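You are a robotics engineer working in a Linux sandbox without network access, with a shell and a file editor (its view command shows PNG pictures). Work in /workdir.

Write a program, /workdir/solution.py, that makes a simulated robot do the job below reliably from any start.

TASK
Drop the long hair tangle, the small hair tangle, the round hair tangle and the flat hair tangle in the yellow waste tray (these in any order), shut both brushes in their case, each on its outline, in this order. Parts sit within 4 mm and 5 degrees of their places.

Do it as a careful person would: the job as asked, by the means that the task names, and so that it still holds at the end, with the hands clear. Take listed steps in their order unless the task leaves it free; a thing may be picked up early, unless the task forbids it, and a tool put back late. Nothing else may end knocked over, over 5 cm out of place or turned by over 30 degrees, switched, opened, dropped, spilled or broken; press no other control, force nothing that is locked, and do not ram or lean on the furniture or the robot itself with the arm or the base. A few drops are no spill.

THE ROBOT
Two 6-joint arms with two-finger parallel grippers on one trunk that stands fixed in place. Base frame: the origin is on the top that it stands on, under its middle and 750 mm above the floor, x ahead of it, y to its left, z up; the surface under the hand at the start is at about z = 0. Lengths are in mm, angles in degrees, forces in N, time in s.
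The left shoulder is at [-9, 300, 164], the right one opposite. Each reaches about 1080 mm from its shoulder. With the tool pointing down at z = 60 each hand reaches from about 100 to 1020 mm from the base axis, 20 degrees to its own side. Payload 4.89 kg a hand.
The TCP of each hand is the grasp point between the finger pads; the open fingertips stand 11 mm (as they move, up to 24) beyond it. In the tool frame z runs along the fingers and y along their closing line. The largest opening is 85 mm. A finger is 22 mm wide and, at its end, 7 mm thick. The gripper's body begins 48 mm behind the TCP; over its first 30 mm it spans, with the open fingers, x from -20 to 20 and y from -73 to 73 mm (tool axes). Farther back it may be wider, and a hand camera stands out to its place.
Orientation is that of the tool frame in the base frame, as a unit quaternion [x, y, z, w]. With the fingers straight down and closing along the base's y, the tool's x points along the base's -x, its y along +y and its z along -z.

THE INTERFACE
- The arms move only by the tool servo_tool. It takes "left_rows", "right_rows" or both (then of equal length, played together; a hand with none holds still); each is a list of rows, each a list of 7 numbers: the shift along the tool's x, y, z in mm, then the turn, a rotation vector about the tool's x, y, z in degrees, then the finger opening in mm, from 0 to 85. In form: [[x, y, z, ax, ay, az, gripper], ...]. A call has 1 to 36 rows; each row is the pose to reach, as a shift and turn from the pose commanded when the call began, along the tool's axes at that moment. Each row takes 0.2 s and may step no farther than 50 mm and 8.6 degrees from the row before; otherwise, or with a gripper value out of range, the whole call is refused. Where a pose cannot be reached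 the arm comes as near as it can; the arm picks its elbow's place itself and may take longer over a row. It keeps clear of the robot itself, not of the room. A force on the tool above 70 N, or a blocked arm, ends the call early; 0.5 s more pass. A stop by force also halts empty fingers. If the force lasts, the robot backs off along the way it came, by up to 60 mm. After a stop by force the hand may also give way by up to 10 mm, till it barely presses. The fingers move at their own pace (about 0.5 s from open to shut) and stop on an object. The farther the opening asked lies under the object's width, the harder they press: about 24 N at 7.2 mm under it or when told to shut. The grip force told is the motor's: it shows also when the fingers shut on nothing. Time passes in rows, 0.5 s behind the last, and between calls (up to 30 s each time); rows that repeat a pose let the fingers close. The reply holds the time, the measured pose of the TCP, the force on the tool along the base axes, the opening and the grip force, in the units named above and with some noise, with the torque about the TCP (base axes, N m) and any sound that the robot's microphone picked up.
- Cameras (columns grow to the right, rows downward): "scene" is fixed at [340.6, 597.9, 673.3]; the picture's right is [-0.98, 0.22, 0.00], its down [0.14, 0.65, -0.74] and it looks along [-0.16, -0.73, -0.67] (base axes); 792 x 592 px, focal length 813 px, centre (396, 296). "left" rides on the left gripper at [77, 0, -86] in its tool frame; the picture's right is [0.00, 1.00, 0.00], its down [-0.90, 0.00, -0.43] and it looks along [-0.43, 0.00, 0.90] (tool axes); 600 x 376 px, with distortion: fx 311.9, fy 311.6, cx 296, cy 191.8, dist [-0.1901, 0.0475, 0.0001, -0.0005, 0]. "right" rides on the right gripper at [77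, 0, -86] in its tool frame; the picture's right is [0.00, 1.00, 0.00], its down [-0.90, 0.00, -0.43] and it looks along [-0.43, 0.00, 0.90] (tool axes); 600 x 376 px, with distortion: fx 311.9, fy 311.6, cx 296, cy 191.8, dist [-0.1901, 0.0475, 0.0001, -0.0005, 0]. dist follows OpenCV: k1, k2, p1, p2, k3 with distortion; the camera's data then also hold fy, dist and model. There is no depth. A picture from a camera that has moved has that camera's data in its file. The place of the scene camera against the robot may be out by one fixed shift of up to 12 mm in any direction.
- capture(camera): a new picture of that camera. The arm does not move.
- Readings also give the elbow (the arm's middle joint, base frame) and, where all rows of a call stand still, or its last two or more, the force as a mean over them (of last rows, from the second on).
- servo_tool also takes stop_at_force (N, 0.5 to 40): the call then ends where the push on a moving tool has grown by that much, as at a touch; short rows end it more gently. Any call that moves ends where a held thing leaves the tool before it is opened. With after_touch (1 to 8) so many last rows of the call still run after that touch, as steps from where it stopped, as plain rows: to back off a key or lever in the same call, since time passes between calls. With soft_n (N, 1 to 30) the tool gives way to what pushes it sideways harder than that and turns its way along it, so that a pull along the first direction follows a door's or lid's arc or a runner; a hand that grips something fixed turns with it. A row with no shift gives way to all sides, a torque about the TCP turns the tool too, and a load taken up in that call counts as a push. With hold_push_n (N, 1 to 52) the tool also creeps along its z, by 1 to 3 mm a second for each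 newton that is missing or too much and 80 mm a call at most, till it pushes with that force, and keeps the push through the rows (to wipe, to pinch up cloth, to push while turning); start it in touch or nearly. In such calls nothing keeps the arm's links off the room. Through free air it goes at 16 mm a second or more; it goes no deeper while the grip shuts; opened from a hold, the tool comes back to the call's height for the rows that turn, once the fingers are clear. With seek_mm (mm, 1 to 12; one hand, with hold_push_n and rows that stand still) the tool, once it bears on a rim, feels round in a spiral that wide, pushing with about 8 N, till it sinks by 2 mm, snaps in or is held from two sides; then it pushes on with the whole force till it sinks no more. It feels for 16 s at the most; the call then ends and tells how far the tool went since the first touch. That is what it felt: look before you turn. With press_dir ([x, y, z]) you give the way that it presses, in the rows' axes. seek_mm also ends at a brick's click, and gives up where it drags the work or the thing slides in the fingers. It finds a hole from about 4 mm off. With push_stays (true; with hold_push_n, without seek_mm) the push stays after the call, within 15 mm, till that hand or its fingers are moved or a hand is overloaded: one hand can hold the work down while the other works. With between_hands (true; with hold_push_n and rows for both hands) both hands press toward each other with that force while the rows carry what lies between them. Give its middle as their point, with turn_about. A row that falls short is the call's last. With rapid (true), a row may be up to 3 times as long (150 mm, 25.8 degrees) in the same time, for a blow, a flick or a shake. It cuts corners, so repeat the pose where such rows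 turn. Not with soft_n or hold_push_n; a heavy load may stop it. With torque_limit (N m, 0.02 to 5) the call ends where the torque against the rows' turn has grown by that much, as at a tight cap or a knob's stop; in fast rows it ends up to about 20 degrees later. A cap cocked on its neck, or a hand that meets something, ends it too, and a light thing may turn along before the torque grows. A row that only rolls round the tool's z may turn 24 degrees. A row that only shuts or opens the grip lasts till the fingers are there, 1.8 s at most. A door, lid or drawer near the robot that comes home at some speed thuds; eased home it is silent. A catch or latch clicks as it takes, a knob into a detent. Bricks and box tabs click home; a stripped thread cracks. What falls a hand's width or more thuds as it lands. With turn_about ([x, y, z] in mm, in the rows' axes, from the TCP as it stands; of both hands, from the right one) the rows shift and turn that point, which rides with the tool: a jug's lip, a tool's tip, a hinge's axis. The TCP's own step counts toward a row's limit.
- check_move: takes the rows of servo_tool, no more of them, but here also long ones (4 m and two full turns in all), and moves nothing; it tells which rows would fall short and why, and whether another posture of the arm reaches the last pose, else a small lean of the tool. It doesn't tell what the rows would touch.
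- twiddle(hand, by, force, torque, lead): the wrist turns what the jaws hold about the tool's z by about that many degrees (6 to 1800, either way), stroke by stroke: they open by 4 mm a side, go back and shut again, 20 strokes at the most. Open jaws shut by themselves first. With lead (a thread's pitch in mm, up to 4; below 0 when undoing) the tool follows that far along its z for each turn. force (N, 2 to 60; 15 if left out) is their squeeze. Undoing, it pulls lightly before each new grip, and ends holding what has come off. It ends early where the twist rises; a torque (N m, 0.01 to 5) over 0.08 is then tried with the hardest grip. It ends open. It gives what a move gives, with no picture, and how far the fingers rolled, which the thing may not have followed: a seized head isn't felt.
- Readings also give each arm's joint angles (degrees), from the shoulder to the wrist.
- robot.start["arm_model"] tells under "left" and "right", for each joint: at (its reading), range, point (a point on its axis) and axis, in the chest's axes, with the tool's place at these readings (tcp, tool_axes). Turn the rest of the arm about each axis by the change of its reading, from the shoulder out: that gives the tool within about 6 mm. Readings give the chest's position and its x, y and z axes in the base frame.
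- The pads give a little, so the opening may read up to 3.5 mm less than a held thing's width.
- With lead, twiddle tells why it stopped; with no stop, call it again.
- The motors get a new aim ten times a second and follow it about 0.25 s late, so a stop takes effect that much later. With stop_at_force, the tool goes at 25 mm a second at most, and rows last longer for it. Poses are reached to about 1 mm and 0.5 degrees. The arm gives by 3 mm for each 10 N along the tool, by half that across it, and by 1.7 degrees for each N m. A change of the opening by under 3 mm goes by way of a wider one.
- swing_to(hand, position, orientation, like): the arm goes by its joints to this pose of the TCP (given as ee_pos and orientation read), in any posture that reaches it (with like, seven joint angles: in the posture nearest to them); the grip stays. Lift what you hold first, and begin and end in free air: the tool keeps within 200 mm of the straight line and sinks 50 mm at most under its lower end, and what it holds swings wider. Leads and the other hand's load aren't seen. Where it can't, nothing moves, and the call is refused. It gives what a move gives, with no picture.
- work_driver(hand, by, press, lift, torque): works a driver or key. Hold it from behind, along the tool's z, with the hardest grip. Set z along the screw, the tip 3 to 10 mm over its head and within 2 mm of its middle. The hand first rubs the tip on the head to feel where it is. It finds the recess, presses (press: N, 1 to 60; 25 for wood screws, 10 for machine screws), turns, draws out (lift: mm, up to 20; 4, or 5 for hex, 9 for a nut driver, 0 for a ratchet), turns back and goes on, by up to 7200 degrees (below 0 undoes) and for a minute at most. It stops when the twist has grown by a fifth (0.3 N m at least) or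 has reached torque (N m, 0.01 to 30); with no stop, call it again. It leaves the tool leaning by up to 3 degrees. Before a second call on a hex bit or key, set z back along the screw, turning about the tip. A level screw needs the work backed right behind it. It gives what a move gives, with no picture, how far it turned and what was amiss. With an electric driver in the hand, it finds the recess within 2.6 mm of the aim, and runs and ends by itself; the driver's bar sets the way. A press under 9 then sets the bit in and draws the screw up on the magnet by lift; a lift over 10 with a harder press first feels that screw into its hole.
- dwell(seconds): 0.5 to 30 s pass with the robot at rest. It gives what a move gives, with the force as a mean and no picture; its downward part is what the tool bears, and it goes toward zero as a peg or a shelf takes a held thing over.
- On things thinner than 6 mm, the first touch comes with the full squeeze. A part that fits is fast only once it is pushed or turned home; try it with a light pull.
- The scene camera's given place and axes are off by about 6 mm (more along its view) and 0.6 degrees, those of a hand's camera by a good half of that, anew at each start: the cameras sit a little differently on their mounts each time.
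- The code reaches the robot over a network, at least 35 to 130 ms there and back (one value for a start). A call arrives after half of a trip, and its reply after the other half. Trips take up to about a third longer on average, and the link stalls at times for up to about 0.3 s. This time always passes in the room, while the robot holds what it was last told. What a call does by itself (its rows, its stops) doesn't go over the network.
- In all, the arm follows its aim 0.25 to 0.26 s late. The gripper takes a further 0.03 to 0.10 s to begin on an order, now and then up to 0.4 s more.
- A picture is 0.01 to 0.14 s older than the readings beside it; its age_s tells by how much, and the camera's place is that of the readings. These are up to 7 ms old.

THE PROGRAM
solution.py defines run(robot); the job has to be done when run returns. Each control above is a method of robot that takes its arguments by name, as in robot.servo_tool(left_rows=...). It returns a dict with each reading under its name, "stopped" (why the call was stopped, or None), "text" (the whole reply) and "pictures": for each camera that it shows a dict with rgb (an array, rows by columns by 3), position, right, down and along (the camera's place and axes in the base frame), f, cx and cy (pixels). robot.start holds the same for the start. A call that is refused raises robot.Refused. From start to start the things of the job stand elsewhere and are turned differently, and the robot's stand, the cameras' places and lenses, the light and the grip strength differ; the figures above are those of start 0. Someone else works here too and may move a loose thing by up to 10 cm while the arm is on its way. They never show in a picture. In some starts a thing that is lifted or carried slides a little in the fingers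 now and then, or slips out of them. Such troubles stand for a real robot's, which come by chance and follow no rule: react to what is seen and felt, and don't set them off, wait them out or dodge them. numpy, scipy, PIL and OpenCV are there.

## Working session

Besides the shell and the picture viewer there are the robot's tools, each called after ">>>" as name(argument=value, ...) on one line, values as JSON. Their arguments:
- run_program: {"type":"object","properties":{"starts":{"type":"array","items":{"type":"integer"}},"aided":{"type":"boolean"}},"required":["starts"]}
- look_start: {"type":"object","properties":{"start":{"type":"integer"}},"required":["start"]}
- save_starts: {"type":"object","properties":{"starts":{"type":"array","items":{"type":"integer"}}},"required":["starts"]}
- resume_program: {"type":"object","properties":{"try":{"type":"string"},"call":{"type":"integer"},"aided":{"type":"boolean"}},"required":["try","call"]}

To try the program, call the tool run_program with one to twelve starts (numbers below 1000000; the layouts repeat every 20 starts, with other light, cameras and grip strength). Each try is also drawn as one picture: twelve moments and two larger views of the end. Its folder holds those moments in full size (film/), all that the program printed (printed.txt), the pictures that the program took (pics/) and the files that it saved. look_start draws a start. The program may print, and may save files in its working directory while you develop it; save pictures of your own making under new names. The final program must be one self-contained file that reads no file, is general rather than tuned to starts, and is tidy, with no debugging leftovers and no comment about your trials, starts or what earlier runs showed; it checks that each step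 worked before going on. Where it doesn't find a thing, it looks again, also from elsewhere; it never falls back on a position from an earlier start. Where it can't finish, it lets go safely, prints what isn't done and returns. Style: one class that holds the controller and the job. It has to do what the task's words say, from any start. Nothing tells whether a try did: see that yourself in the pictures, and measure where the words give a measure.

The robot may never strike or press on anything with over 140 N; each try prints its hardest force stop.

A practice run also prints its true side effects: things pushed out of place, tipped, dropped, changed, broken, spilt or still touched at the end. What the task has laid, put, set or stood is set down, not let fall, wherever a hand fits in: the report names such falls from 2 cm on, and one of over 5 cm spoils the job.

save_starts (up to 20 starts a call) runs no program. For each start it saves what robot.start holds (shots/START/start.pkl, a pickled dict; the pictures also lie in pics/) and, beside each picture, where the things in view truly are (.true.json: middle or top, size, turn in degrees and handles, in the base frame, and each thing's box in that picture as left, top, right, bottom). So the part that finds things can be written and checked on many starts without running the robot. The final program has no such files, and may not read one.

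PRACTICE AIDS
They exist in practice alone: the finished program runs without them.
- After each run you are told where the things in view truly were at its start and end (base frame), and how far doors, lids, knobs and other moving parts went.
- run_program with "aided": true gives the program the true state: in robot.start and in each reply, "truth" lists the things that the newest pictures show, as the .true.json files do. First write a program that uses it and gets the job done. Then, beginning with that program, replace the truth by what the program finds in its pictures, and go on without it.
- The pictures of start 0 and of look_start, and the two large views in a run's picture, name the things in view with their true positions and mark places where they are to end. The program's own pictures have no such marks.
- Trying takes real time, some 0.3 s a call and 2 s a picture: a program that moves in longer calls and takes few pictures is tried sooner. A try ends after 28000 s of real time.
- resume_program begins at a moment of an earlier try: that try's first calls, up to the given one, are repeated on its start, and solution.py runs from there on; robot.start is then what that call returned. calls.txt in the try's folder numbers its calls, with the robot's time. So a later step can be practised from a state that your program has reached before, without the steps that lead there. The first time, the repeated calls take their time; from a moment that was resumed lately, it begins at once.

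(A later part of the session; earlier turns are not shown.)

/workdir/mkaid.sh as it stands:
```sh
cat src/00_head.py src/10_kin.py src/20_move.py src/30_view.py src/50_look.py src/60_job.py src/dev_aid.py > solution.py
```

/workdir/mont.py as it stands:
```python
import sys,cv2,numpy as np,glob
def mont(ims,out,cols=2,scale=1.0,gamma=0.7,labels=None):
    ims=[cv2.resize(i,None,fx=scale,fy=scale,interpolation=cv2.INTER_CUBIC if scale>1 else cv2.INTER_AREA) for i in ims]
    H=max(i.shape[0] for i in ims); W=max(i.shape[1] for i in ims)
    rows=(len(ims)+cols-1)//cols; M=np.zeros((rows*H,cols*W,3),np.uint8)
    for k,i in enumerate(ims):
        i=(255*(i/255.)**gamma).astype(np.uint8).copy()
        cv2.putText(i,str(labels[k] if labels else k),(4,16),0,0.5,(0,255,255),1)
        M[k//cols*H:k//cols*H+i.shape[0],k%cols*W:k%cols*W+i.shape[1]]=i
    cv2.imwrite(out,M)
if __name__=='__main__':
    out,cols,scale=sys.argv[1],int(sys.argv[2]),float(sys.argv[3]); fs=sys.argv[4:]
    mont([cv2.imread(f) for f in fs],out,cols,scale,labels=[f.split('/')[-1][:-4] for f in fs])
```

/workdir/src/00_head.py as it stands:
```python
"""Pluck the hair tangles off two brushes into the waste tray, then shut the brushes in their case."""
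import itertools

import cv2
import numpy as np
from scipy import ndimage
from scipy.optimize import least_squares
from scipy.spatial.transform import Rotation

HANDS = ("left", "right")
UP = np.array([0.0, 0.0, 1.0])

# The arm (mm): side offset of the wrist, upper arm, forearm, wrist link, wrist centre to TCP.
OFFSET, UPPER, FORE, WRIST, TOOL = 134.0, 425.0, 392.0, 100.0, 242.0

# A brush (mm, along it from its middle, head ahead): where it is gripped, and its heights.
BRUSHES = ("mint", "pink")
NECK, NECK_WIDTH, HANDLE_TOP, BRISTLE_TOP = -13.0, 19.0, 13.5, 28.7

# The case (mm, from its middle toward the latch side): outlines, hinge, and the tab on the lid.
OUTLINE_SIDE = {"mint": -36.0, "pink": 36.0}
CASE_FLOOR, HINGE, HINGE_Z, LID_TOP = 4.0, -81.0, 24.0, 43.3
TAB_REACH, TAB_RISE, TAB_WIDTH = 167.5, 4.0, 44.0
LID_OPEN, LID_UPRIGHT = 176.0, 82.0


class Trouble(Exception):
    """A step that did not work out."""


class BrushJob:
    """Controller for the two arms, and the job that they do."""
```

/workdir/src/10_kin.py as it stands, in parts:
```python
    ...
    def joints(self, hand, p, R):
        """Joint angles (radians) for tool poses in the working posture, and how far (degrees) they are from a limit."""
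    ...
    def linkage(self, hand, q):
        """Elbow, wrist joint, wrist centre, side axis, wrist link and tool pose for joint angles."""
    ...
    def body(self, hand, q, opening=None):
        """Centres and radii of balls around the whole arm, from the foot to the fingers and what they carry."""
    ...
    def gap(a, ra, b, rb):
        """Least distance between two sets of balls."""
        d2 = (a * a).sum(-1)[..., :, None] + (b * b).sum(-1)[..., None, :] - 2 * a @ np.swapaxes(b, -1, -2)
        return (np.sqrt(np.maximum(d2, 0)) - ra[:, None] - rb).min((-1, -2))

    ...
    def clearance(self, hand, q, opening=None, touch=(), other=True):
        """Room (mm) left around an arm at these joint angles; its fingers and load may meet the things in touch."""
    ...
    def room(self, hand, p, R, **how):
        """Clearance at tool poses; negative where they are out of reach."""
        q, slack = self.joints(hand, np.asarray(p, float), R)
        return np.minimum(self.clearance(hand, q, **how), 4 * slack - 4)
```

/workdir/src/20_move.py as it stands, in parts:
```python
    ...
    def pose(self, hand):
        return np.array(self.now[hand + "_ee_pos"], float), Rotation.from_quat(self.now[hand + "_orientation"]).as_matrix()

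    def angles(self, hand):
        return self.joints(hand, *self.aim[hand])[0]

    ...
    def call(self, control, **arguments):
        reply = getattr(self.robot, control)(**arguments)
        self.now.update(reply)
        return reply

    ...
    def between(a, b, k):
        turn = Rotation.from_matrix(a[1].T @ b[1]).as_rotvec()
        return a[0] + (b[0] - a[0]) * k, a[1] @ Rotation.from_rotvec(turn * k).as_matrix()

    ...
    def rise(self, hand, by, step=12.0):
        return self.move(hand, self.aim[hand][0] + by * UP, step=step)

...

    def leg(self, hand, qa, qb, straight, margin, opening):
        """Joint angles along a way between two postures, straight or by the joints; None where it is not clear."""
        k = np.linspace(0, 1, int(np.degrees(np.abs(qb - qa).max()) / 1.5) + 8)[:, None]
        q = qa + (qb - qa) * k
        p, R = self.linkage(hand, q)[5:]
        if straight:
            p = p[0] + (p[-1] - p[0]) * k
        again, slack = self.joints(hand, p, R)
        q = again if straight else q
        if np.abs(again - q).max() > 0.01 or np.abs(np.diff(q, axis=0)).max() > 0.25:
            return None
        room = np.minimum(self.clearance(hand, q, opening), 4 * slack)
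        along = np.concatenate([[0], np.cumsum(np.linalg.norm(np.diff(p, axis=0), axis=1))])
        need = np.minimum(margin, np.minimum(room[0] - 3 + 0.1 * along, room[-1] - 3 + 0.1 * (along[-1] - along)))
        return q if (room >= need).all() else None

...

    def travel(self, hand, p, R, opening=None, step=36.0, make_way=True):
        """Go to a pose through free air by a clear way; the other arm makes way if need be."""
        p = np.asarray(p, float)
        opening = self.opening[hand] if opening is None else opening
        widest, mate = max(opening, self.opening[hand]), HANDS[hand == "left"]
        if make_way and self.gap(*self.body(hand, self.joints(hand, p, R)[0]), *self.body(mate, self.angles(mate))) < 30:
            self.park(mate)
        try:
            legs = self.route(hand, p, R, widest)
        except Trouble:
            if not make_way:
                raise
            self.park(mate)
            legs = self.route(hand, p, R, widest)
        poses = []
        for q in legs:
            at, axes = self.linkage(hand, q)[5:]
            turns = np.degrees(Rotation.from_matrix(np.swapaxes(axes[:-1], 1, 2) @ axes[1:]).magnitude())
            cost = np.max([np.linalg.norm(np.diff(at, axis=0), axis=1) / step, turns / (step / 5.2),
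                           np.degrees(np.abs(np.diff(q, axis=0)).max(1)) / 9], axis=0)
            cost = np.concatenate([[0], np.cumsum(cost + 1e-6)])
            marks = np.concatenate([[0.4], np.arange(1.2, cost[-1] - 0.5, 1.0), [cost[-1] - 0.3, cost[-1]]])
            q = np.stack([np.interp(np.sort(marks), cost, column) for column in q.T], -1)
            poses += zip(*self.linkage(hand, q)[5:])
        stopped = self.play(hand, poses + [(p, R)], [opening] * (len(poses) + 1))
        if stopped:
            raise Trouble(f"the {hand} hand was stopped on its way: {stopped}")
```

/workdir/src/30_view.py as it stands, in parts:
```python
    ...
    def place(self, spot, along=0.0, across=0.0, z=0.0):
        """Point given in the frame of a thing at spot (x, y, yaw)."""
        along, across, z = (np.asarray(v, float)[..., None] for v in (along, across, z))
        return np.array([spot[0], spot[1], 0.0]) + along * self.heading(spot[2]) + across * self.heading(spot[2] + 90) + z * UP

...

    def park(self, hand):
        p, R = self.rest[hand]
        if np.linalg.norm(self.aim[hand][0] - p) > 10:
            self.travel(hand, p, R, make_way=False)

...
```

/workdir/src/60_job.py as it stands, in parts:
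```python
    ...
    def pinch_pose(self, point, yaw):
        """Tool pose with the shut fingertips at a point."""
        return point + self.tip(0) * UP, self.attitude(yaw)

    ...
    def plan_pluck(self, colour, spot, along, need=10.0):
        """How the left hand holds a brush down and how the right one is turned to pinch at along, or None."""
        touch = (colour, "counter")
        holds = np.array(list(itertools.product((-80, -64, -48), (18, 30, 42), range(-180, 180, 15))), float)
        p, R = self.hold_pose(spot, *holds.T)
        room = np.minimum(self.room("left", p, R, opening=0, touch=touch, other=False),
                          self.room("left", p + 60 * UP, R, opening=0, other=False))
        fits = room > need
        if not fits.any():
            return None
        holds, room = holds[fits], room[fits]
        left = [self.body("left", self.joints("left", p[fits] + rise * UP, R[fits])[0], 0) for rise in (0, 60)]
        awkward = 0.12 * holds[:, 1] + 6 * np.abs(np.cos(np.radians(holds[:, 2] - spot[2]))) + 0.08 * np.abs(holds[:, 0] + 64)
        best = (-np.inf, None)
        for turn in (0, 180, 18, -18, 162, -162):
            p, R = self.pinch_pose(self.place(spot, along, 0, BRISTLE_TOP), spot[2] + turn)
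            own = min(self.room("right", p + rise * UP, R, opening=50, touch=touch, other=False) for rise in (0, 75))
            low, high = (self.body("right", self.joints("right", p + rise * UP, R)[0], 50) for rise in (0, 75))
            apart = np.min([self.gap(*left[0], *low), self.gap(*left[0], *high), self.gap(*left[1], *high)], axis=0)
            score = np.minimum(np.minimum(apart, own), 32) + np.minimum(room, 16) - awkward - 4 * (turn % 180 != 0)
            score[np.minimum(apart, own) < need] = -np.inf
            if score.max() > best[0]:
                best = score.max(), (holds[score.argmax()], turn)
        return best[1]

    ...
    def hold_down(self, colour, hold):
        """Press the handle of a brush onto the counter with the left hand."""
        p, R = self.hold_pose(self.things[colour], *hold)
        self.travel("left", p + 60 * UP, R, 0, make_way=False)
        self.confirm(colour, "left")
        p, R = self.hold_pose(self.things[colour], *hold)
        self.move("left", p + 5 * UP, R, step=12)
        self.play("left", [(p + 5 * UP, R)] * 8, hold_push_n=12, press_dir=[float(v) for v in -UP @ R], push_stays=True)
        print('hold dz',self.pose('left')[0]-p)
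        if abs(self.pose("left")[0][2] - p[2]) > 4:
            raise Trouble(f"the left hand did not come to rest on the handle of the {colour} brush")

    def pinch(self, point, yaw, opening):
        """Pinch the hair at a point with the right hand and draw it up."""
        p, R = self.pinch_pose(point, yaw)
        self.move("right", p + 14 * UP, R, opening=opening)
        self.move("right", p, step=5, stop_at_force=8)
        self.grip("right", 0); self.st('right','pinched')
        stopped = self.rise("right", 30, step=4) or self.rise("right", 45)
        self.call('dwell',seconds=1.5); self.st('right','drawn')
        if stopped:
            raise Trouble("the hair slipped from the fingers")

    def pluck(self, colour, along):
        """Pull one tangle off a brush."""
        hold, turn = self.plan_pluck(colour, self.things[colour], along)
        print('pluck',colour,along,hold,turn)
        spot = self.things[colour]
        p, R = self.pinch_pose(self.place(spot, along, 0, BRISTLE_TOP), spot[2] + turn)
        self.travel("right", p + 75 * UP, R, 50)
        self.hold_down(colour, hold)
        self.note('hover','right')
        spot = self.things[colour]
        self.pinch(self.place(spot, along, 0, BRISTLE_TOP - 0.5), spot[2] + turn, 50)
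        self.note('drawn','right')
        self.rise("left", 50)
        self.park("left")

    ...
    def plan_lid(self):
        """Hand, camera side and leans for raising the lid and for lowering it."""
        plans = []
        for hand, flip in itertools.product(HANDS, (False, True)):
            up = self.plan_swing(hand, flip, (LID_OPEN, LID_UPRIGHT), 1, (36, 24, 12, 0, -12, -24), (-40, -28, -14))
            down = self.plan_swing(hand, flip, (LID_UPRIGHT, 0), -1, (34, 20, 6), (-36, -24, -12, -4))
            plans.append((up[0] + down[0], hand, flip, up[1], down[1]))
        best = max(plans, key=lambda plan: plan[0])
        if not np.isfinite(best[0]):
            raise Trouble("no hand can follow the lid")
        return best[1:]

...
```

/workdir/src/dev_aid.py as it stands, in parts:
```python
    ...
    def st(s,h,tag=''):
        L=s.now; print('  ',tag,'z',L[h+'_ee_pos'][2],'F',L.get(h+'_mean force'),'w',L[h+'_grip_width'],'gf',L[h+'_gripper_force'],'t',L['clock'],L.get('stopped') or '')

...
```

```bash
cd /workdir; P=runs/010_start0/pics; python3 mont.py v/a.png 3 0.8 $P/041_right.png $P/050_right.png $P/056_right.png $P/072_right.png $P/081_right.png $P/086_right.png $P/104_right.png $P/112_right.png $P/117_right.png $P/133_right.png $P/14*_right.png; cat runs/00[4-7]_start0/printed.txt | head -120
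```

```text
  want [168.30442415 -97.02754058] right [169.3, -98.1, 66.1] F [0.4, -0.6, 0.0] w 0.0 gf 19.2 t 7.6
STOP stopped in row 17 (right hand): the force on the tool changed by as much as was asked; the
touch -80 right [169.0, -96.8, 37.3] F [-0.3, -0.2, -0.5] w 0.0 gf 19.4 t 11.5
     mint [248.0, -105.0, 14.0] -5.0 0
  want [198.1902651  -99.64221286] right [196.2, -99.9, 69.0] F [0.4, 1.0, 0.5] w 0.0 gf 19.4 t 13.5
STOP stopped in row 17 (right hand): the force on the tool changed by as much as was asked; the
touch -50 right [197.6, -99.3, 37.7] F [0.3, 0.6, 0.9] w 0.0 gf 19.0 t 17.4
     mint [248.0, -105.0, 14.0] -5.0 0
  want [ 238.03805302 -103.12844257] right [237.6, -104.6, 68.5] F [-0.1, 0.3, -0.3] w 0.0 gf 19.4 t 19.6
STOP stopped in row 18 (right hand): the force on the tool changed by as much as was asked; the
touch -10 right [238.4, -103.6, 36.8] F [0.1, 0.2, -0.4] w 0.0 gf 19.9 t 23.6
     mint [248.0, -105.0, 14.0] -5.0 0
  want [ 262.94292047 -105.30733614] right [262.8, -106.7, 69.7] F [0.8, 0.0, -0.1] w 0.0 gf 19.6 t 25.6
STOP stopped in row 10 (right hand): the force on the tool changed by as much as was asked; the
touch 15 right [263.0, -104.9, 52.1] F [0.2, 0.3, 1.0] w 0.0 gf 19.5 t 28.1
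     mint [248.0, -105.0, 14.0] -5.0 0
  want [ 305.77929249 -109.05503308] right [306.0, -109.4, 66.6] F [0.9, 0.5, -0.1] w 0.0 gf 19.1 t 30.3
STOP stopped in row 10 (right hand): the force on the tool changed by as much as was asked; the
touch 58 right [305.2, -109.9, 52.8] F [-1.5, 0.3, 1.1] w 0.0 gf 13.8 t 32.8
     mint [248.0, -105.0, 14.0] -5.0 0
  want [ 351.6042486  -113.06419725] right [352.2, -113.2, 65.4] F [-0.2, -0.4, 0.1] w 0.0 gf 19.0 t 34.9
STOP stopped in row 10 (right hand): the force on the tool changed by as much as was asked; the
touch 104 right [351.7, -112.2, 51.2] F [0.0, -1.1, 1.1] w 0.0 gf 19.7 t 37.5
     mint [248.0, -105.0, 14.0] -5.0 0
down 28 right [349.3, -228.5, 53.0] F [-0.5, -1.1, -0.7] w 49.9 gf 0.1 t 48.0
shut right [349.4, -228.4, 53.1] F [0.6, 1.2, 0.1] w 1.0 gf 24.3 t 49.8
     long [348.0, -228.0, 34.0] 42.0
     pink [303.0, -237.0, 15.0] 0.0 4
up right [349.1, -229.0, 58.2] F [0.3, -0.8, 0.1] w 1.0 gf 24.1 t 51.4
     long [347.0, -229.0, 38.0] 46.0
     pink [303.0, -236.0, 16.0] 0.0 1
     small [390.0, -236.0, 35.0] 39.0
up right [347.9, -229.7, 65.1] F [1.0, -1.0, 0.3] w 1.0 gf 23.5 t 53.3
     long [346.0, -230.0, 45.0] 54.0
     pink [303.0, -235.0, 21.0] -2.0 4
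     small [389.0, -237.0, 44.0] 48.0
up right [348.4, -228.6, 80.7] F [0.1, -0.3, -0.3] w 1.0 gf 24.1 t 55.5
     long [347.0, -229.0, 61.0] 69.0
     pink [305.0, -233.0, 32.0] -4.0 10
     small [388.0, -238.0, 63.0] 67.0
   err [ 1.2  1.1 -0.5] [ 0.02 -0.03 -0.08] t 6.8
   err [-0.7 -0.2  0.4] [-0.16  0.    0.  ] t 7.7
   err [-0.1 -0.3 -0.5] [-0.16  0.    0.  ] t 8.7
   err [-0.1 -0.4 -0.4] [ 0.46 -0.1  -0.05] t 9.7
clock: 13.2
left_ee_pos: [275.1, -220.4, 36.9]
left_orientation: [0.664, 0.663, -0.245, 0.244]
left_wrist_force: [-1.5, 1.3, 15.9]
left_mean force: [-1.49, 1.71, 14.13]
left_still pressing with: 15
left_moment: [-0.06, 0.23, -0.03]
left_grip_width: 12.0
left_gripper_force: 0.5
left_joint angles: [51.3, 35.1, 0.0, 116.9, 185.5, 65.9, -31.4]
left_elbow: [205.4, 222.2, 511.5]
right_ee_pos: [449.3, -351.1, 248.8]
right_orientation: [0.0, 1.0, 0.0, 0.0]
right_wrist_force: [0.0, 0.2, -1.2]
right_mean force: [-0.01, 0.07, -0.05]
right_moment: [-0.01, 0.01, -0.04]
right_grip_width: 50.0
right_gripper_
     pink [304.0, -234.0, 15.0] 4.0 4
   err [-3.3 -0.4 -2. ] [-0.67 -0.48  1.02] t 17.1
   err [-1.9  0.  -0.6] [-0.11 -0.    0.45] t 18.1
   err [-1.2  0.2 -1.1] [ 0.24 -0.22  0.1 ] t 19.1
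   err [-0.2  0.6 -0.8] [-0.35  0.22  0.45] t 20.0
down right [348.0, -228.7, 53.3] F [18.2, -0.6, 9.5] w 50.7 gf 1.3 t 21.0
shut right [347.0, -227.0, 52.2] F [15.6, 8.1, 7.7] w 1.4 gf 24.0 t 22.6
     long [346.0, -228.0, 35.0] 42.0
     pink [303.0, -239.0, 14.0] 12.0 3
up right [348.0, -229.2, 55.8] F [-0.1, 0.2, 0.0] w 1.4 gf 24.6 t 24.9
      L [-1.5, 1.0, 16.2] [275.4, -220.2, 25.5]
     long [347.0, -230.0, 38.0] 45.0
     pink [306.0, -245.0, 15.0] 9.0 4
up right [347.7, -229.1, 60.4] F [0.1, -0.4, -0.8] w 1.4 gf 23.2 t 26.7
      L [-1.0, 2.7, 15.4] [275.4, -220.2, 25.5]
     long [347.0, -230.0, 42.0] 50.0
     pink [306.0, -245.0, 15.0] 9.0 4
up right [347.7, -229.2, 64.8] F [-0.8, -1.0, -1.6] w 1.4 gf 24.0 t 28.6
      L [-1.7, 1.3, 16.5] [275.4, -220.2, 25.5]
     long [347.0, -230.0, 46.0] 54.0
     pink [306.0, -245.0, 15.0] 9.0 4
up right [347.6, -229.1, 68.9] F [-0.5, 0.2, 1.2] w 1.4 gf 24.1 t 30.4
      L [-0.9, 2.1, 14.9] [275.4, -220.3, 25.5]
     long [347.0, -230.0, 51.0] 59.0
     pink [307.0, -249.0, 23.0] 13.0 5
up right [347.8, -229.1, 74.0] F [-0.8, 0.9, -1.4] w 1.4 gf 23.6 t 32.2
      L [-1.4, 1.8, 14.9] [275.4, -220.3, 25.5]
     long [347.0, -230.0, 56.0] 64.0
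     pink [307.0, -249.0, 27.0] 12.0 7
up right [348.2, -229.2, 79.8] F [0.6, 0.0, -0.7] w 1.4 gf 24.0 t 34.1
      L [-1.4, 1.8, 15.0] [275.4, -220.3, 25.5]
     long [347.0, -230.0, 61.0] 69.0
     pink [309.0, -248.0, 31.0] 11.0 9
up right [347.9, -229.1, 90.6] F [-0.3, -0.6, -1.7] w 1.4 gf 23.9 t 36.3
      L [-1.9, 1.5, 15.1] [275.4, -220.3, 25.5]
     long [347.0, -230.0, 72.0] 80.0
     pink [310.0, -247.0, 38.0] 11.0 13
up right [347.7, -229.3, 109.9] F [-0.8, -0.7, -0.8] w 1.4 gf 23.8 t 39.1
      L [-0.7, 1.2, 15.8] [275.4, -220.3, 25.5]
     long [347.0, -230.0, 91.0] 99.0
     pink [313.0, -246.0, 51.0] 8.0 21
     long [450.0, -391.0, 47.0] 56.0
   err [-0.9 -0.5 -0.3] [ 0.23  0.12 -0.01] t 50.4
   err [0.3 0.3 0.6] [-0.34 -0.24 -0.01] t 51.4
   err [-0.7  0.3 -0.7] [ 0.34  0.13 -0.01] t 52.4
   err [ 0.8  0.2 -0.7] [-0.24  0.34 -0.01] t 53.3
down right [390.2, -228.9, 53.0] F [0.0, 0.0, -0.5] w 51.1 gf 0.1 t 54.3
shut right [390.2, -228.9, 53.1] F [0.5, -0.1, 0.2] w 0.0 gf 19.0 t 56.0
     small [485.0, -414.0, 38.0] 42.0
     pink [405.0, -375.0, 40.0] -26.0 13
up right [391.3, -229.1, 56.6] F [-0.2, -0.3, -0.3] w 0.0 gf 19.6 t 57.8
      L [-1.7, 1.4, 16.1] [275.4, -220.3, 25.5]
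     small [485.0, -414.0, 38.0] 42.0
     pink [405.0, -375.0, 40.0] -26.0 13
up right [390.4, -228.8, 60.6] F [0.2, -0.2, 0.4] w 0.0 gf 19.8 t 59.6
      L [-2.2, 2.4, 15.2] [275.4, -220.3, 25.5]
     small [485.0, -414.0, 38.0] 42.0
     pink [405.0, -375.0, 40.0] -26.0 13
```

View /workdir/v/a.png

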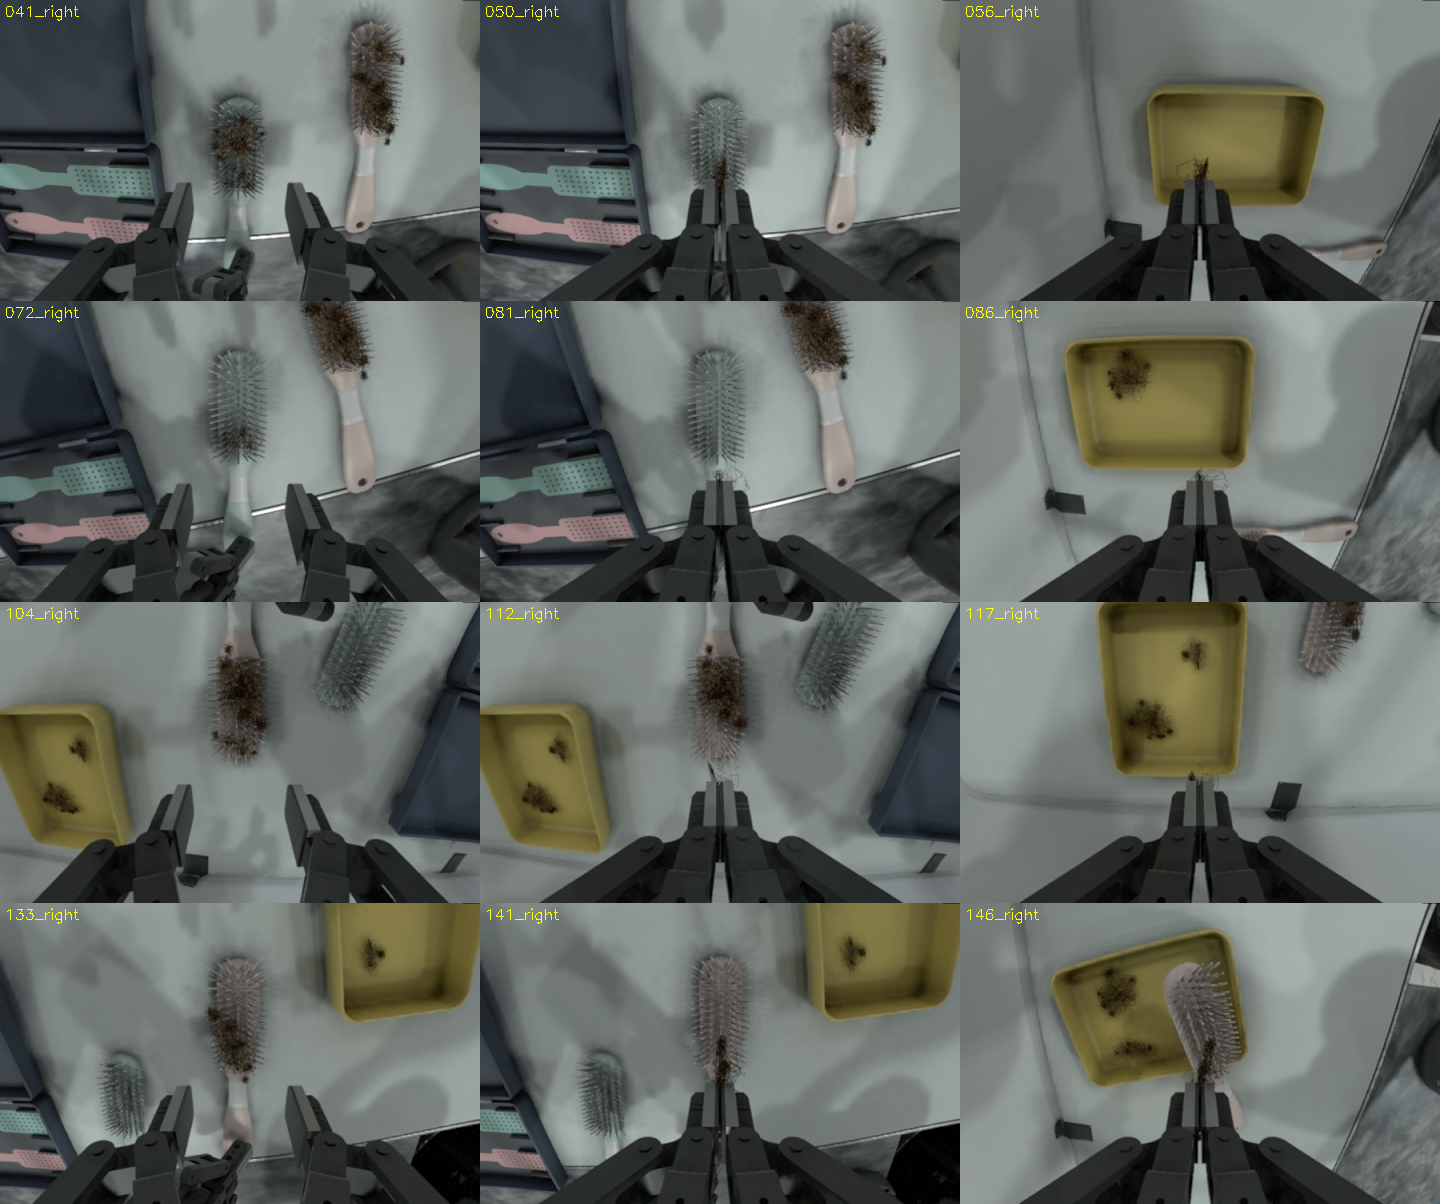

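```bash
cd /workdir; cat src/dev_base.py mkexp.sh; cat exp.py | head -30; sed -n 30,52p runs/010_start0/calls.txt | cut -c1-150
```

```text
    def setup(self):
        self.T={}; self.upd(self.robot.start)
    def upd(self,o):
        for x in o.get('truth') or []: self.T[x['name']]=x
    def obstacles(self):
        out=[('counter',(300,0,0,2000,2000,0))]
        for n,t in self.T.items():
            if 'size' in t and len(t['size'])==3 and t['centre'][2]<60: out.append((n,(*t['centre'][:2],t['yaw'],t['size'][0]/2,t['size'][1]/2,t['size'][2])))
        return out
    def cap(self,c,name=None):
        o=self.call('capture',camera=c); self.upd(o); p=o['pictures'][c]
        if name: pickle.dump((p,self.T,{k:v for k,v in self.now.items() if k not in('pictures','truth')}),open(name+'.pkl','wb'))
        return p
    def st(s,h,tag=''):
        L=s.now; print(tag,h,L[h+'_ee_pos'],'F',L.get(h+'_mean force'),'w',L[h+'_grip_width'],'gf',L[h+'_gripper_force'],'t',L['clock'],L.get('stopped') or '')
    def tr(s,*ns):
        s.upd(s.now)
        print('    ',*[(n,*[t[k] for k in t if k in('centre','top_z','yaw','tilt','now')]) for n in ns for t in [[v for k,v in s.T.items() if k.startswith(n)][0]]])

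import pickle
cat src/00_head.py src/10_kin.py src/20_move.py src/dev_base.py exp.py > solution.py
def run(robot):
    b=BrushJob(robot); A=b.attitude; H=b.heading
    L=b.T['brush case lid']; C=b.T['brush case']
    piv=np.array(L['pivot']); yaw=C['yaw']; f=H(yaw)
    def pose(phi,lean,side,w=44,out=0,rad=167.5):
        er=f*np.cos(np.radians(phi))+UP*np.sin(np.radians(phi)); et=-f*np.sin(np.radians(phi))+UP*np.cos(np.radians(phi))
        R=A(yaw+180,lean,yaw)   # tool x points to the latch side
        P=piv+er*rad+et*4
        return P-(b.tip(w)-4+out)*R[:,2]-side*7.3*R[:,0],R
    def rep(tag):
        b.st('left',tag); print('    ',[l for l in b.now['text'].split('\n') if 'hear' in l],end=''); b.cap('right'); print(b.T['brush case lid']['now'],b.T['brush case']['centre'],b.T['brush case']['yaw'],b.T['brush case']['tilt'])
    def arc(p0,p1,l0,l1,side,n=4):
        for k in range(n):
            ps=[pose(p0+(p1-p0)*s,l0+(l1-l0)*s,side) for s in np.linspace(k/n,(k+1)/n,8)[1:]]
            b.play('left',ps+[ps[-1]]*2); rep(f'phi {p0+(p1-p0)*(k+1)/n}')
    b.travel('right',[370,-230,110],A(-90,70,90),85)
    b.travel('left',*pose(176,0,1,out=40),opening=56)
    b.move('left',*pose(176,0,1)); b.grip('left',39); rep('grip')
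    arc(176,80,0,-25,1)
    b.grip('left',54); rep('let go')
    b.move('left',*pose(80,-25,1,rad=176)); b.move('left',*pose(80,25,-1,rad=176)); b.move('left',*pose(80,25,-1)); rep('pre'); b.grip('left',39); rep('grip')
    if robot.start['left_ee_pos'][1]>20 and robot.start['left_ee_pos'][2]>300:
        arc(80,0,25,-20,-1)
        b.grip('left',56); rep('open'); b.rise('left',60); rep('end')
    else:
        prev=80
        for a in (70,90,62,98,106,114,122,55,48):
            b.play('left',[pose(s,25-(a-80)*0,-1) for s in np.linspace(prev,a,8)]); prev=a; b.grip('left',54); b.call('dwell',seconds=2.0); rep(f'free at {a}'); b.grip('left',39)
            if b.width('left')<42: break
30 68.6 s servo_tool
31 70.8 s servo_tool
32 70.9 s capture
33 72.7 s servo_tool
34 74.0 s servo_tool
35 75.6 s servo_tool
36 78.0 s servo_tool
37 79.5 s servo_tool
38 81.6 s dwell
39 81.6 s capture
40 83.4 s servo_tool
41 88.0 s servo_tool
42 92.9 s servo_tool
43 92.9 s capture
44 95.6 s servo_tool
45 98.2 s servo_tool
46 99.3 s servo_tool
47 101.3 s servo_tool
48 101.4 s capture
49 104.8 s servo_tool
50 104.9 s capture
51 107.6 s servo_tool
52 111.8 s servo_tool
```

```bash
cd /workdir; python3 - <<'E'
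s=open('src/60_job.py').read()
s=s.replace('''        stopped = self.rise("right", 30, step=4) or self.rise("right", 45)
        self.call('dwell',seconds=1.5); self.st('right','drawn')
''','''        stopped = None; log=[]
        for k in range(18):
            stopped = stopped or self.rise("right", 12, step=4); self.call('dwell',seconds=3); log.append((round(self.pose('right')[0][2]-p[2]),self.now['right_mean force'][2]))
        print(log)
''')
open('/tmp/j.py','w').write(s)
E
cat src/00_head.py src/10_kin.py src/20_move.py src/30_view.py src/50_look.py /tmp/j.py src/dev_aid.py > solution.py
```

```text
(no output)
```

>>> run_program(starts=[0,2], aided=true)

```text
start 0: the program ran to its end; ended at 705 s after 323 calls; force stops 0; side effects: none; picture: runs/011_start0/film.png
truly, at the start (base frame, mm): long hair tangle middle [348.0, -227.0, 32.0]; waste tray top [451.0, -403.0, 4.0], turned -88.0 degrees; small hair tangle middle [391.0, -229.0, 32.0]; round hair tangle middle [328.0, -111.0, 32.0]; flat hair tangle middle [288.0, -110.0, 32.0]; brush case middle [257.0, 91.0, 12.0], turned 173.0 degrees; mint hairbrush middle [248.0, -104.0, 14.0], turned -5.0 degrees; pink hairbrush middle [304.0, -234.0, 14.0], turned 4.0 degrees; yellow waste tray middle [451.0, -403.0, 18.0], turned -88.0 degrees; brush case lid middle [420.0, 72.0, 15.0], turned to 176.0 degrees (shut 0.0, open 176.0)
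truly, at the end (base frame, mm): long hair tangle middle [422.0, -424.0, 9.0]; waste tray top [451.0, -403.0, 4.0], turned -88.0 degrees; small hair tangle middle [489.0, -392.0, 8.0]; round hair tangle middle [483.0, -424.0, 9.0]; flat hair tangle middle [419.0, -381.0, 8.0]; brush case middle [255.0, 91.0, 12.0], turned 173.0 degrees; yellow waste tray middle [451.0, -403.0, 18.0], turned -88.0 degrees
truly, parts that move: brush case lid turns from 0 (shut) to 176 (open) degrees: 176 at the start, -0 to 176 on the way, -0 at the end
, (120, -0.05), (132, 0.04), (144, -0.08), (156, 0.05), (168, -0.03), (180, -0.09), (192, -0.06), (203, 0.18), (215, -0.01)]
tray room 13.166666666666742
tray room 13.166666666666742
pluck mint 40.283566637408114 [-80.  30. -90.] 180
hold dz [-0.50442415  0.25382002 -0.31140461]
   pinched z 52.3 F [-0.25, -0.36, 1.3] w 0.3 gf 22.8 t 204.6 
[(12, -0.75), (24, -0.65), (36, -0.48), (48, -0.52), (60, -0.25), (72, -0.14), (83, -0.25), (96, 0.06), (108, 0.03), (120, -0.15), (132, 0.04), (144, -0.07), (156, -0.07), (168, -0.04), (180, 0.03), (192, -0.04), (204, 0.0), (216, -0.07)]
tray room 13.1666666666668
tray room 13.1666666666668
pluck pink 87.13685474132532 [-64.  30. -90.] 0
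hold dz [0.04409922 0.19069376 0.18859539]
   pinched z 52.2 F [-0.13, -0.22, 1.76] w 0.5 gf 24.1 t 340.3 
[(11, -0.27), (23, -0.59), (36, -0.55), (48, -0.55), (59, -0.3), (72, -0.26), (83, -0.3), (96, -0.09), (108, 0.01), (120, -0.13), (131, 0.07), (143, 0.07), (156, 0.02), (168, 0.06), (180, -0.1), (192, 0.01), (204, -0.07), (215, 0.08)]
tray room 13.166666666666686
tray room 13.166666666666686
pluck pink 44.45087000138527 [-80.  30. -75.] 162
hold dz [ 0.71948811 -0.11232009 -0.31140461]
   pinched z 53.1 F [-0.04, 0.81, 2.61] w 1.7 gf 20.9 t 471.8 
[(12, -1.23), (24, -1.55), (36, -1.24), (48, -0.96), (60, -0.69), (73, -0.37), (84, -0.37), (96, -0.32), (108, -0.09), (120, -0.08), (132, -0.09), (144, -0.1), (156, 0.06), (167, -0.09), (180, 0.09), (192, -0.05), (204, -0.12), (216, 0.05)]
tray room 13.166666666666686
tray room 13.166666666666686
grip ('right', 0, 0)
   gripped inhand [-11.6   0.6   9.9] yaw -5.0 tilt 1 w 21.8
   lifted inhand [-11.6   0.2  11. ] yaw -5.0 tilt 1 w 21.8
   over inhand [-12.5   0.1  10. ] yaw -96.0 tilt 1 w 21.8
landed at [-0.17440993  0.60411795  0.63333333]
   landed inhand [-12.3   0.3  11.3] yaw -96.0 tilt 1 w 21.8
grip ('right', 0, 0)
   gripped inhand [-13.2   0.4  11.5] yaw 4.0 tilt 0 w 21.0
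   lifted inhand [-13.2   0.6  10.8] yaw 4.0 tilt 0 w 21.0
   over inhand [-13.   -0.1  10.8] yaw -97.0 tilt 0 w 21.0
landed at [-0.4695525   0.67468354  0.93333333]
   landed inhand [-12.9   0.2  11.6] yaw -97.0 tilt 0 w 21.0
lid left False (0, -40) (34, -36)
   tabhover 176.0 [257.0, 91.0, 12.0] 173.0
   tab z 48.6 F [-0.13, 0.2, 0.1] w 44.0 gf 6.8 t 663.9 
None
   upright 80.7 [255.0, 91.0, 12.0] 173.0
   upright2 80.7 [255.0, 91.0, 12.0] 173.0
   tab z 208.7 F [-0.2, -0.29, 0.37] w 44.0 gf 7.1 t 679.2 
None click
   shut -0.0 [255.0, 91.0, 12.0] 173.0
DONE

start 2: the program ran to its end; ended at 718 s after 324 calls; force stops 0; side effects: none; picture: runs/011_start2/film.png
truly, at the start (base frame, mm): long hair tangle middle [444.0, -281.0, 32.0]; waste tray top [287.0, -428.0, 4.0], turned -70.0 degrees; small hair tangle middle [485.0, -292.0, 32.0]; round hair tangle middle [255.0, -124.0, 32.0]; flat hair tangle middle [215.0, -119.0, 32.0]; brush case middle [299.0, 71.0, 12.0], turned -74.0 degrees; mint hairbrush middle [176.0, -110.0, 14.0], turned -11.0 degrees; pink hairbrush middle [399.0, -279.0, 14.0], turned -8.0 degrees; yellow waste tray middle [287.0, -428.0, 18.0], turned -70.0 degrees; brush case lid middle [255.0, 228.0, 15.0], turned to 176.0 degrees (shut 0.0, open 176.0)
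truly, at the end (base frame, mm): long hair tangle middle [263.0, -457.0, 9.0]; waste tray top [287.0, -428.0, 4.0], turned -70.0 degrees; small hair tangle middle [310.0, -395.0, 8.0]; round hair tangle middle [325.0, -439.0, 9.0]; flat hair tangle middle [258.0, -426.0, 8.0]; brush case middle [299.0, 71.0, 12.0], turned -74.0 degrees; pink hairbrush middle [307.0, 35.0, 19.0], turned 16.0 degrees; yellow waste tray middle [287.0, -428.0, 18.0], turned -70.0 degrees
truly, parts that move: brush case lid turns from 0 (shut) to 176 (open) degrees: 176 at the start, -0 to 176 on the way, -0 at the end
.14), (120, 0.0), (132, -0.14), (143, 0.09), (156, 0.17), (168, 0.01), (181, -0.07), (193, 0.03), (205, 0.01), (217, 0.12)]
tray room 13.1666666666668
tray room 13.1666666666668
pluck mint 40.0007411128478 [-80.  18. -90.] -162
hold dz [ 0.93017468 -1.85770242 -0.23433203]
   pinched z 52.7 F [-0.73, 0.27, 5.76] w 1.6 gf 5.7 t 213.3 
[(11, -0.54), (24, -0.87), (36, -0.59), (47, -0.32), (60, -0.29), (73, -0.18), (83, -0.22), (95, 0.07), (108, -0.03), (120, -0.06), (133, -0.01), (144, -0.04), (156, 0.03), (169, -0.11), (180, -0.06), (192, 0.14), (205, 0.0), (216, 0.1)]
tray room 9.203499820674743
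tray room 9.203499820674743
pluck pink 86.97230422425591 [ -80.   30. -105.] 0
hold dz [-0.69291859 -0.02668607 -0.21140461]
   pinched z 52.7 F [-0.29, -0.53, 1.98] w 0.2 gf 33.1 t 353.6 
[(11, -0.44), (24, -0.65), (36, -0.67), (48, -0.46), (60, -0.35), (72, -0.16), (84, -0.16), (95, -0.12), (109, 0.1), (120, -0.08), (131, -0.03), (144, -0.04), (155, 0.01), (168, 0.11), (180, 0.03), (192, 0.06), (204, 0.09), (216, -0.06)]
tray room 13.166666666666686
tray room 13.166666666666686
pluck pink 44.70123619433073 [-80.  30. -90.] 162
hold dz [ 0.8214455  -0.50756864 -0.31140461]
   pinched z 52.9 F [0.53, 0.9, 2.79] w 1.2 gf 21.3 t 495.3 
[(11, -1.18), (24, -1.32), (35, -1.13), (48, -0.96), (60, -0.71), (72, -0.63), (84, -0.42), (96, -0.16), (108, -0.16), (120, 0.04), (132, 0.08), (144, -0.04), (157, 0.12), (168, -0.02), (179, 0.0), (191, -0.09), (204, -0.04), (216, -0.11)]
tray room 8.64027096345339
tray room 8.64027096345339
grip ('right', 0, 0)
   gripped inhand [-12.7  -0.3   9.8] yaw -11.0 tilt 1 w 21.2
   lifted inhand [-12.5   0.1  10.1] yaw -11.0 tilt 1 w 21.2
   over inhand [-12.3  -0.3  10. ] yaw 15.0 tilt 1 w 21.2
landed at [1.06887886 0.06967661 0.23333333]
   landed inhand [-12.8   0.4   9.9] yaw 15.0 tilt 1 w 21.2
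grip ('right', 0, 0)
   gripped inhand [-12.   -0.   10.5] yaw -8.0 tilt 1 w 21.7
   lifted inhand [-11.7   0.4  10.9] yaw -8.0 tilt 1 w 21.7
   over inhand [-12.9  -0.1  11. ] yaw 16.0 tilt 1 w 21.7
landed at [ 0.25833189 -0.12420132  0.73333333]
   landed inhand [-11.9   0.1  10.4] yaw 16.0 tilt 1 w 21.7
lid right False (24, -40) (34, -36)
   tabhover 176.0 [299.0, 71.0, 12.0] -74.0
   tab z 44.7 F [0.21, -0.36, 0.44] w 44.0 gf 16.3 t 683.5 
None
   upright 83.6 [301.0, 67.0, 12.0] -74.0
   upright2 83.6 [301.0, 67.0, 12.0] -74.0
   tab z 209.7 F [-0.09, -0.34, 0.29] w 43.8 gf 15.8 t 699.4 
None click
   shut -0.0 [299.0, 71.0, 12.0] -74.0
DONE
```

```bash
cd /workdir; python3 - <<'E'
s=open('src/00_head.py').read()
s=s.replace('''13.5, 28.7
''','''13.5, 28.7
# A tangle trails strands that stay caught in the bristles until it has been drawn this far.
DRAW = 150.0
''')
open('src/00_head.py','w').write(s)
s=open('src/60_job.py').read()
s=s.replace('''            own = min(self.room("right", p + rise * UP, R, opening=50, touch=touch, other=False) for rise in (0, 75))
            low, high = (self.body("right", self.joints("right", p + rise * UP, R)[0], 50) for rise in (0, 75))
            apart = np.min([self.gap(*left[0], *low), self.gap(*left[0], *high), self.gap(*left[1], *high)], axis=0)
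''','''            p = p + np.linspace(0, DRAW, 3)[:, None] * UP
            own = self.room("right", p, R, opening=50, touch=touch, other=False).min()
            right, radii = self.body("right", self.joints("right", p, R)[0], 50)
            apart = np.min([self.gap(*left[0], balls, radii) for balls in right] + [self.gap(*left[1], right[-1], radii)], axis=0)
''')
s=s.replace('''        self.travel("left", p + 60 * UP, R, 0, make_way=False)
''','''        self.travel("left", p + 60 * UP, R, 0)
''')
s=s.replace('''        stopped = self.rise("right", 30, step=4) or self.rise("right", 45)
''','''        stopped = self.rise("right", 40, step=4) or self.rise("right", DRAW - 40, step=8)
''')
s=s.replace('''        spot = self.things[colour]
        p, R = self.pinch_pose(self.place(spot, along, 0, BRISTLE_TOP), spot[2] + turn)
        self.travel("right", p + 75 * UP, R, 50)
        self.hold_down(colour, hold)
''','''        self.hold_down(colour, hold)
        spot = self.things[colour]
        p, R = self.pinch_pose(self.place(spot, along, 0, BRISTLE_TOP), spot[2] + turn)
        self.travel("right", p + 75 * UP, R, 50, make_way=False)
''')
s=s.replace("(36, 24, 12, 0, -12, -24), (-40, -28, -14)","(36, 24, 12, 0, -12, -24, -36, -48), (-40, -28, -14)")
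open('src/60_job.py','w').write(s)
E
sh mkaid.sh; (python3 dry.py 3 5 7 11 13 > /tmp/d1 2>&1 &) ; python3 dry.py 0 1 2 4 6; sleep 10; cat /tmp/d1
```

```text
0 no clear way for the right hand['run757', 'clean679', 'pluck636', 'travel312', 'route302'] calls 58 t 171 cpu 14 []
1 ok calls 138 t 379 cpu 15 ["grip ('right', 0, 0)", "grip ('right', 0, 0)", 'lid right True (36, -40) (34, -12)']
2 ok calls 134 t 355 cpu 18 ["grip ('right', 0, 0)", "grip ('right', 0, 0)", 'lid right False (24, -40) (34, -36)']
4 no clear way for the right hand['run757', 'clean679', 'pluck636', 'travel312', 'route302'] calls 29 t 80 cpu 14 ['shift mint [ 261. -381.  -20.] [ 265. -350.  -50.]', "grip ('right', 0, -12)"]
6 ok calls 146 t 386 cpu 21 ['shift pink [ 475. -488.   -7.] [ 475. -475.  -50.]', "grip ('right', 0, 25)", "grip ('right', 0, 0)", "grip ('right', 0, 0)", 'lid left False (24, -40) (34, -36)']
```

```bash
cd /workdir; sleep 20; cat /tmp/d1
```

```text
3 no hand can follow the lid['run764', 'shut_lid730', 'plan_lid721'] calls 114 t 301 cpu 19 ["grip ('right', 0, 0)", "grip ('right', 0, 0)"]
5 no clear way for the right hand['run757', 'clean679', 'pluck636', 'travel312', 'route302'] calls 60 t 174 cpu 15 []
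7 ok calls 136 t 375 cpu 13 ["grip ('right', 0, 0)", "grip ('right', 0, 0)", 'lid left True (12, -40) (34, -4)']
11 ok calls 131 t 350 cpu 15 ["grip ('right', 0, -12)", "grip ('right', 0, 0)", 'lid right False (0, -40) (34, -4)']
13 found no place where both hands reach the mint brush['run757', 'clean677', 'make_reachable604'] calls 14 t 47 cpu 32 []
```

```bash
cd /workdir; python3 - <<'E'
s=open('src/20_move.py').read()
a=s.index('    def leg(self'); b=s.index('    def travel(self')
new='''    def leg(self, hand, qa, qb, straight):
        """Joint angles along the way between two postures, with the tool going straight or as the joints take it."""
        k = np.linspace(0, 1, int(np.degrees(np.abs(qb - qa).max()) / 1.5) + 8)[:, None]
        q = qa + (qb - qa) * k
        p, R = self.linkage(hand, q)[5:]
        return self.joints(hand, p[0] + (p[-1] - p[0]) * k, R)[0] if straight else q

    def grow_trees(self, hand, ends, clear):
        """Postures that link two ends by clear legs, found by growing a random tree from each; or None."""
        trees = [[(q, None)] for q in ends]

        def extend(tree, target):
            near = int(np.argmin([np.linalg.norm((q - target) * [3, 3, 2, 1, 1, 0.6]) for q, _ in tree]))
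            way = self.leg(hand, tree[near][0], target, False)
            count = int(np.append(clear(way), False).argmin())
            if count > 2:
                tree.append((way[-1 if count == len(way) else count * 3 // 4], near))
            return count > 2, count == len(way)

        def branch(tree):
            nodes = [tree[-1]]
            while nodes[-1][1] is not None:
                nodes.append(tree[nodes[-1][1]])
            return [q for q, _ in nodes]

        for n in range(1200):
            own, other = trees[n % 2], trees[1 - n % 2]
            spread = np.array([0.3, 0.2, 0.25, 0.4, 0.4, 0.6]) * (1 + n / 800)
            target = ends[0] + (ends[1] - ends[0]) * self.rng.uniform(0, 1, 6) + self.rng.normal(0, spread)
            if extend(own, target)[0] and extend(other, own[-1][0])[1]:
                return branch(trees[0])[::-1] + branch(trees[1])[1:]
        return None

    def route(self, hand, p, R, opening, margin=22.0):
        """Legs of a clear way to a pose: direct, over the top, or round what is in between."""
        ends = np.array([self.angles(hand), self.joints(hand, p, R)[0]])
        end_places, end_axes = self.linkage(hand, ends)[5:]
        end_room = self.clearance(hand, ends, opening)

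        def clear(q):
            at, axes = self.linkage(hand, q)[5:]
            again, slack = self.joints(hand, at, axes)
            need = np.minimum(margin, (end_room - 3 + 0.08 * np.linalg.norm(at[:, None] - end_places, axis=-1)).min(1))
            smooth = np.abs(np.diff(q, axis=0, prepend=q[:1])).max(1) < 0.25
            return smooth & (np.abs(again - q).max(1) < 0.01) & (np.minimum(self.clearance(hand, q, opening), 4 * slack) >= need)

        def link(postures):
            """Legs through these postures, leaving out those that a short cut saves."""
            for k, straight in itertools.product(range(len(postures) - 1, 0, -1), (True, False)):
                way = self.leg(hand, postures[0], postures[k], straight)
                if clear(way).all():
                    rest = link(postures[k:]) if k < len(postures) - 1 else []
                    return None if rest is None else [way] + rest
            return None

        for by in (25, 60, 110, 170):
            raised = np.column_stack([end_places[:, :2], np.full(2, end_places[:, 2].max() + by)])
            legs = link([ends[0], *self.joints(hand, raised, end_axes)[0], ends[1]])
            if legs:
                return legs
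        postures = self.grow_trees(hand, ends, clear) if end_room.min() > -10 else None
        legs = postures and link(postures)
        if not legs:
            raise Trouble(f"no clear way for the {hand} hand")
        return legs

'''
open('src/20_move.py','w').write(s[:a]+new+s[b:])
E
sh mkaid.sh; (python3 dry.py 5 8 9 10 12 > /tmp/d1 2>&1 &) ; python3 dry.py 0 4 14 15 16; sleep 15; cat /tmp/d1
```

```text
0 no clear way for the right hand['run770', 'clean692', 'pluck649', 'travel325', 'route314'] calls 58 t 171 cpu 28 []
4 no clear way for the right hand['run770', 'clean692', 'pluck649', 'travel325', 'route314'] calls 29 t 79 cpu 11 ['shift mint [ 261. -381.  -20.] [ 265. -350.  -50.]', "grip ('right', 0, -12)"]
14 ok calls 132 t 351 cpu 12 ["grip ('right', 0, 0)", "grip ('right', 0, 0)", 'lid right False (36, -40) (34, -12)']
15 ok calls 144 t 388 cpu 18 ['shift mint [ 477. -185.   -2.] [ 425. -175.    0.]', "grip ('right', 0, 12)", "grip ('right', 0, 0)", "grip ('right', 0, 0)", 'lid left False (-12, -40) (34, -24)']
16 ok calls 131 t 346 cpu 14 ["grip ('right', 0, 0)", "grip ('right', 0, 0)", 'lid right False (36, -40) (34, -36)']
5 ok calls 138 t 382 cpu 15 ["grip ('right', 0, 0)", "grip ('right', 0, 0)", 'lid left False (-24, -40) (34, -36)']
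8 ok calls 141 t 365 cpu 21 ['shift mint [ 266. -341.    8.] [ 415. -350.    0.]', "grip ('right', 0, -12)", "grip ('right', 0, 0)", "grip ('right', 0, 0)", 'lid right False (36, -40) (34, -36)']
9 no clear way for the right hand['run770', 'clean692', 'pluck649', 'travel325', 'route314'] calls 18 t 61 cpu 24 []
10 no clear way for the right hand['run770', 'clean692', 'pluck649', 'travel325', 'route314'] calls 56 t 165 cpu 10 []
12 ok calls 135 t 366 cpu 17 ["grip ('right', 0, 0)", "grip ('right', 0, 0)", 'lid right False (36, -40) (34, -36)']
```

```bash
cd /workdir; python3 - <<'E'
s=open('src/20_move.py').read()
s=s.replace('''    def travel(self, hand, p, R, opening=None, step=36.0, make_way=True):
        """Go to a pose through free air by a clear way; the other arm makes way if need be."""''','''    def travel(self, hand, p, R, opening=None, step=36.0, make_way=True, keep_off=30.0):
        """Go to a pose through free air by a clear way; the other arm makes way if need be."""''')
s=s.replace("*self.body(mate, self.angles(mate))) < 30:\n            self.park(mate)","*self.body(mate, self.angles(mate))) < keep_off:\n            self.park(mate, False)")
s=s.replace("                raise\n            self.park(mate)","                raise\n            self.park(mate, False)")
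open('src/20_move.py','w').write(s)
s=open('src/30_view.py').read()
s=s.replace("def park(self, hand):","def park(self, hand, make_way=True):").replace("self.travel(hand, p, R, make_way=False)","self.travel(hand, p, R, make_way=make_way)")
open('src/30_view.py','w').write(s)
s=open('src/60_job.py').read()
s=s.replace('''        self.travel("left", p + 60 * UP, R, 0)
''','''        self.travel("left", p + 60 * UP, R, 0, keep_off=8)
''')
s=s.replace('''        self.hold_down(colour, hold)
        spot = self.things[colour]
        p, R = self.pinch_pose(self.place(spot, along, 0, BRISTLE_TOP), spot[2] + turn)
        self.travel("right", p + 75 * UP, R, 50, make_way=False)
''','''        spot = self.things[colour]
        p, R = self.pinch_pose(self.place(spot, along, 0, BRISTLE_TOP), spot[2] + turn)
        self.travel("right", p + 75 * UP, R, 50)
        self.hold_down(colour, hold)
        if np.linalg.norm(self.aim["right"][0] - p) > 85:
            print('shift right second')
            self.travel("right", p + 75 * UP, R, 50, make_way=False)
''')
s=s.replace("self.gap(*left[1], right[-1], radii)]","self.gap(*left[1], balls, radii) for balls in right[1:]]")
open('src/60_job.py','w').write(s)
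E
sh mkaid.sh; (python3 dry.py 1 3 5 7 9 11 15 17 19 > /tmp/d1 2>&1 &) ; python3 dry.py 0 2 4 6 8 10 12 14 16 18; sleep 5; cat /tmp/d1
```

```text
0 ok calls 128 t 345 cpu 19 ["grip ('right', 0, 0)", "grip ('right', 0, 0)", 'lid left False (0, -40) (34, -36)']
2 ok calls 129 t 339 cpu 18 ["grip ('right', 0, 0)", "grip ('right', 0, 0)", 'lid right False (24, -40) (34, -36)']
4 ok calls 150 t 382 cpu 41 ['shift mint [ 261. -381.  -20.] [ 265. -350.  -50.]', "grip ('right', 0, -12)", 'shift pink [ 248. -544.    0.] [ 390. -550.    0.]', "grip ('right', 0, -12)", "grip ('right', 0, -12)", "grip ('right', 0, 0)", 'lid right False (36, -40) (34, -36)']
6 ok calls 142 t 373 cpu 16 ['shift pink [ 475. -488.   -7.] [ 475. -475.  -50.]', "grip ('right', 0, 25)", "grip ('right', 0, 0)", "grip ('right', 0, 0)", 'lid left False (24, -40) (34, -36)']
8 ok calls 137 t 349 cpu 24 ['shift mint [ 266. -341.    8.] [ 415. -350.    0.]', "grip ('right', 0, -12)", "grip ('right', 0, 0)", "grip ('right', 0, 0)", 'lid right False (36, -40) (34, -36)']
10 ok calls 130 t 352 cpu 16 ["grip ('right', 0, 0)", "grip ('left', 180, -12)", 'lid right False (-24, -40) (34, -12)']
12 ok calls 127 t 328 cpu 14 ["grip ('right', 0, 0)", "grip ('right', 0, 0)", 'lid right False (36, -40) (34, -36)']
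14 ok calls 128 t 336 cpu 12 ["grip ('right', 0, 0)", "grip ('right', 0, 0)", 'lid right False (36, -40) (34, -12)']
16 ok calls 126 t 333 cpu 11 ["grip ('right', 0, 0)", "grip ('right', 0, 0)", 'lid right False (36, -40) (34, -36)']
18 ok calls 130 t 344 cpu 15 ["grip ('right', 0, 0)", "grip ('right', 0, 0)", 'lid left True (12, -40) (34, -4)']
```

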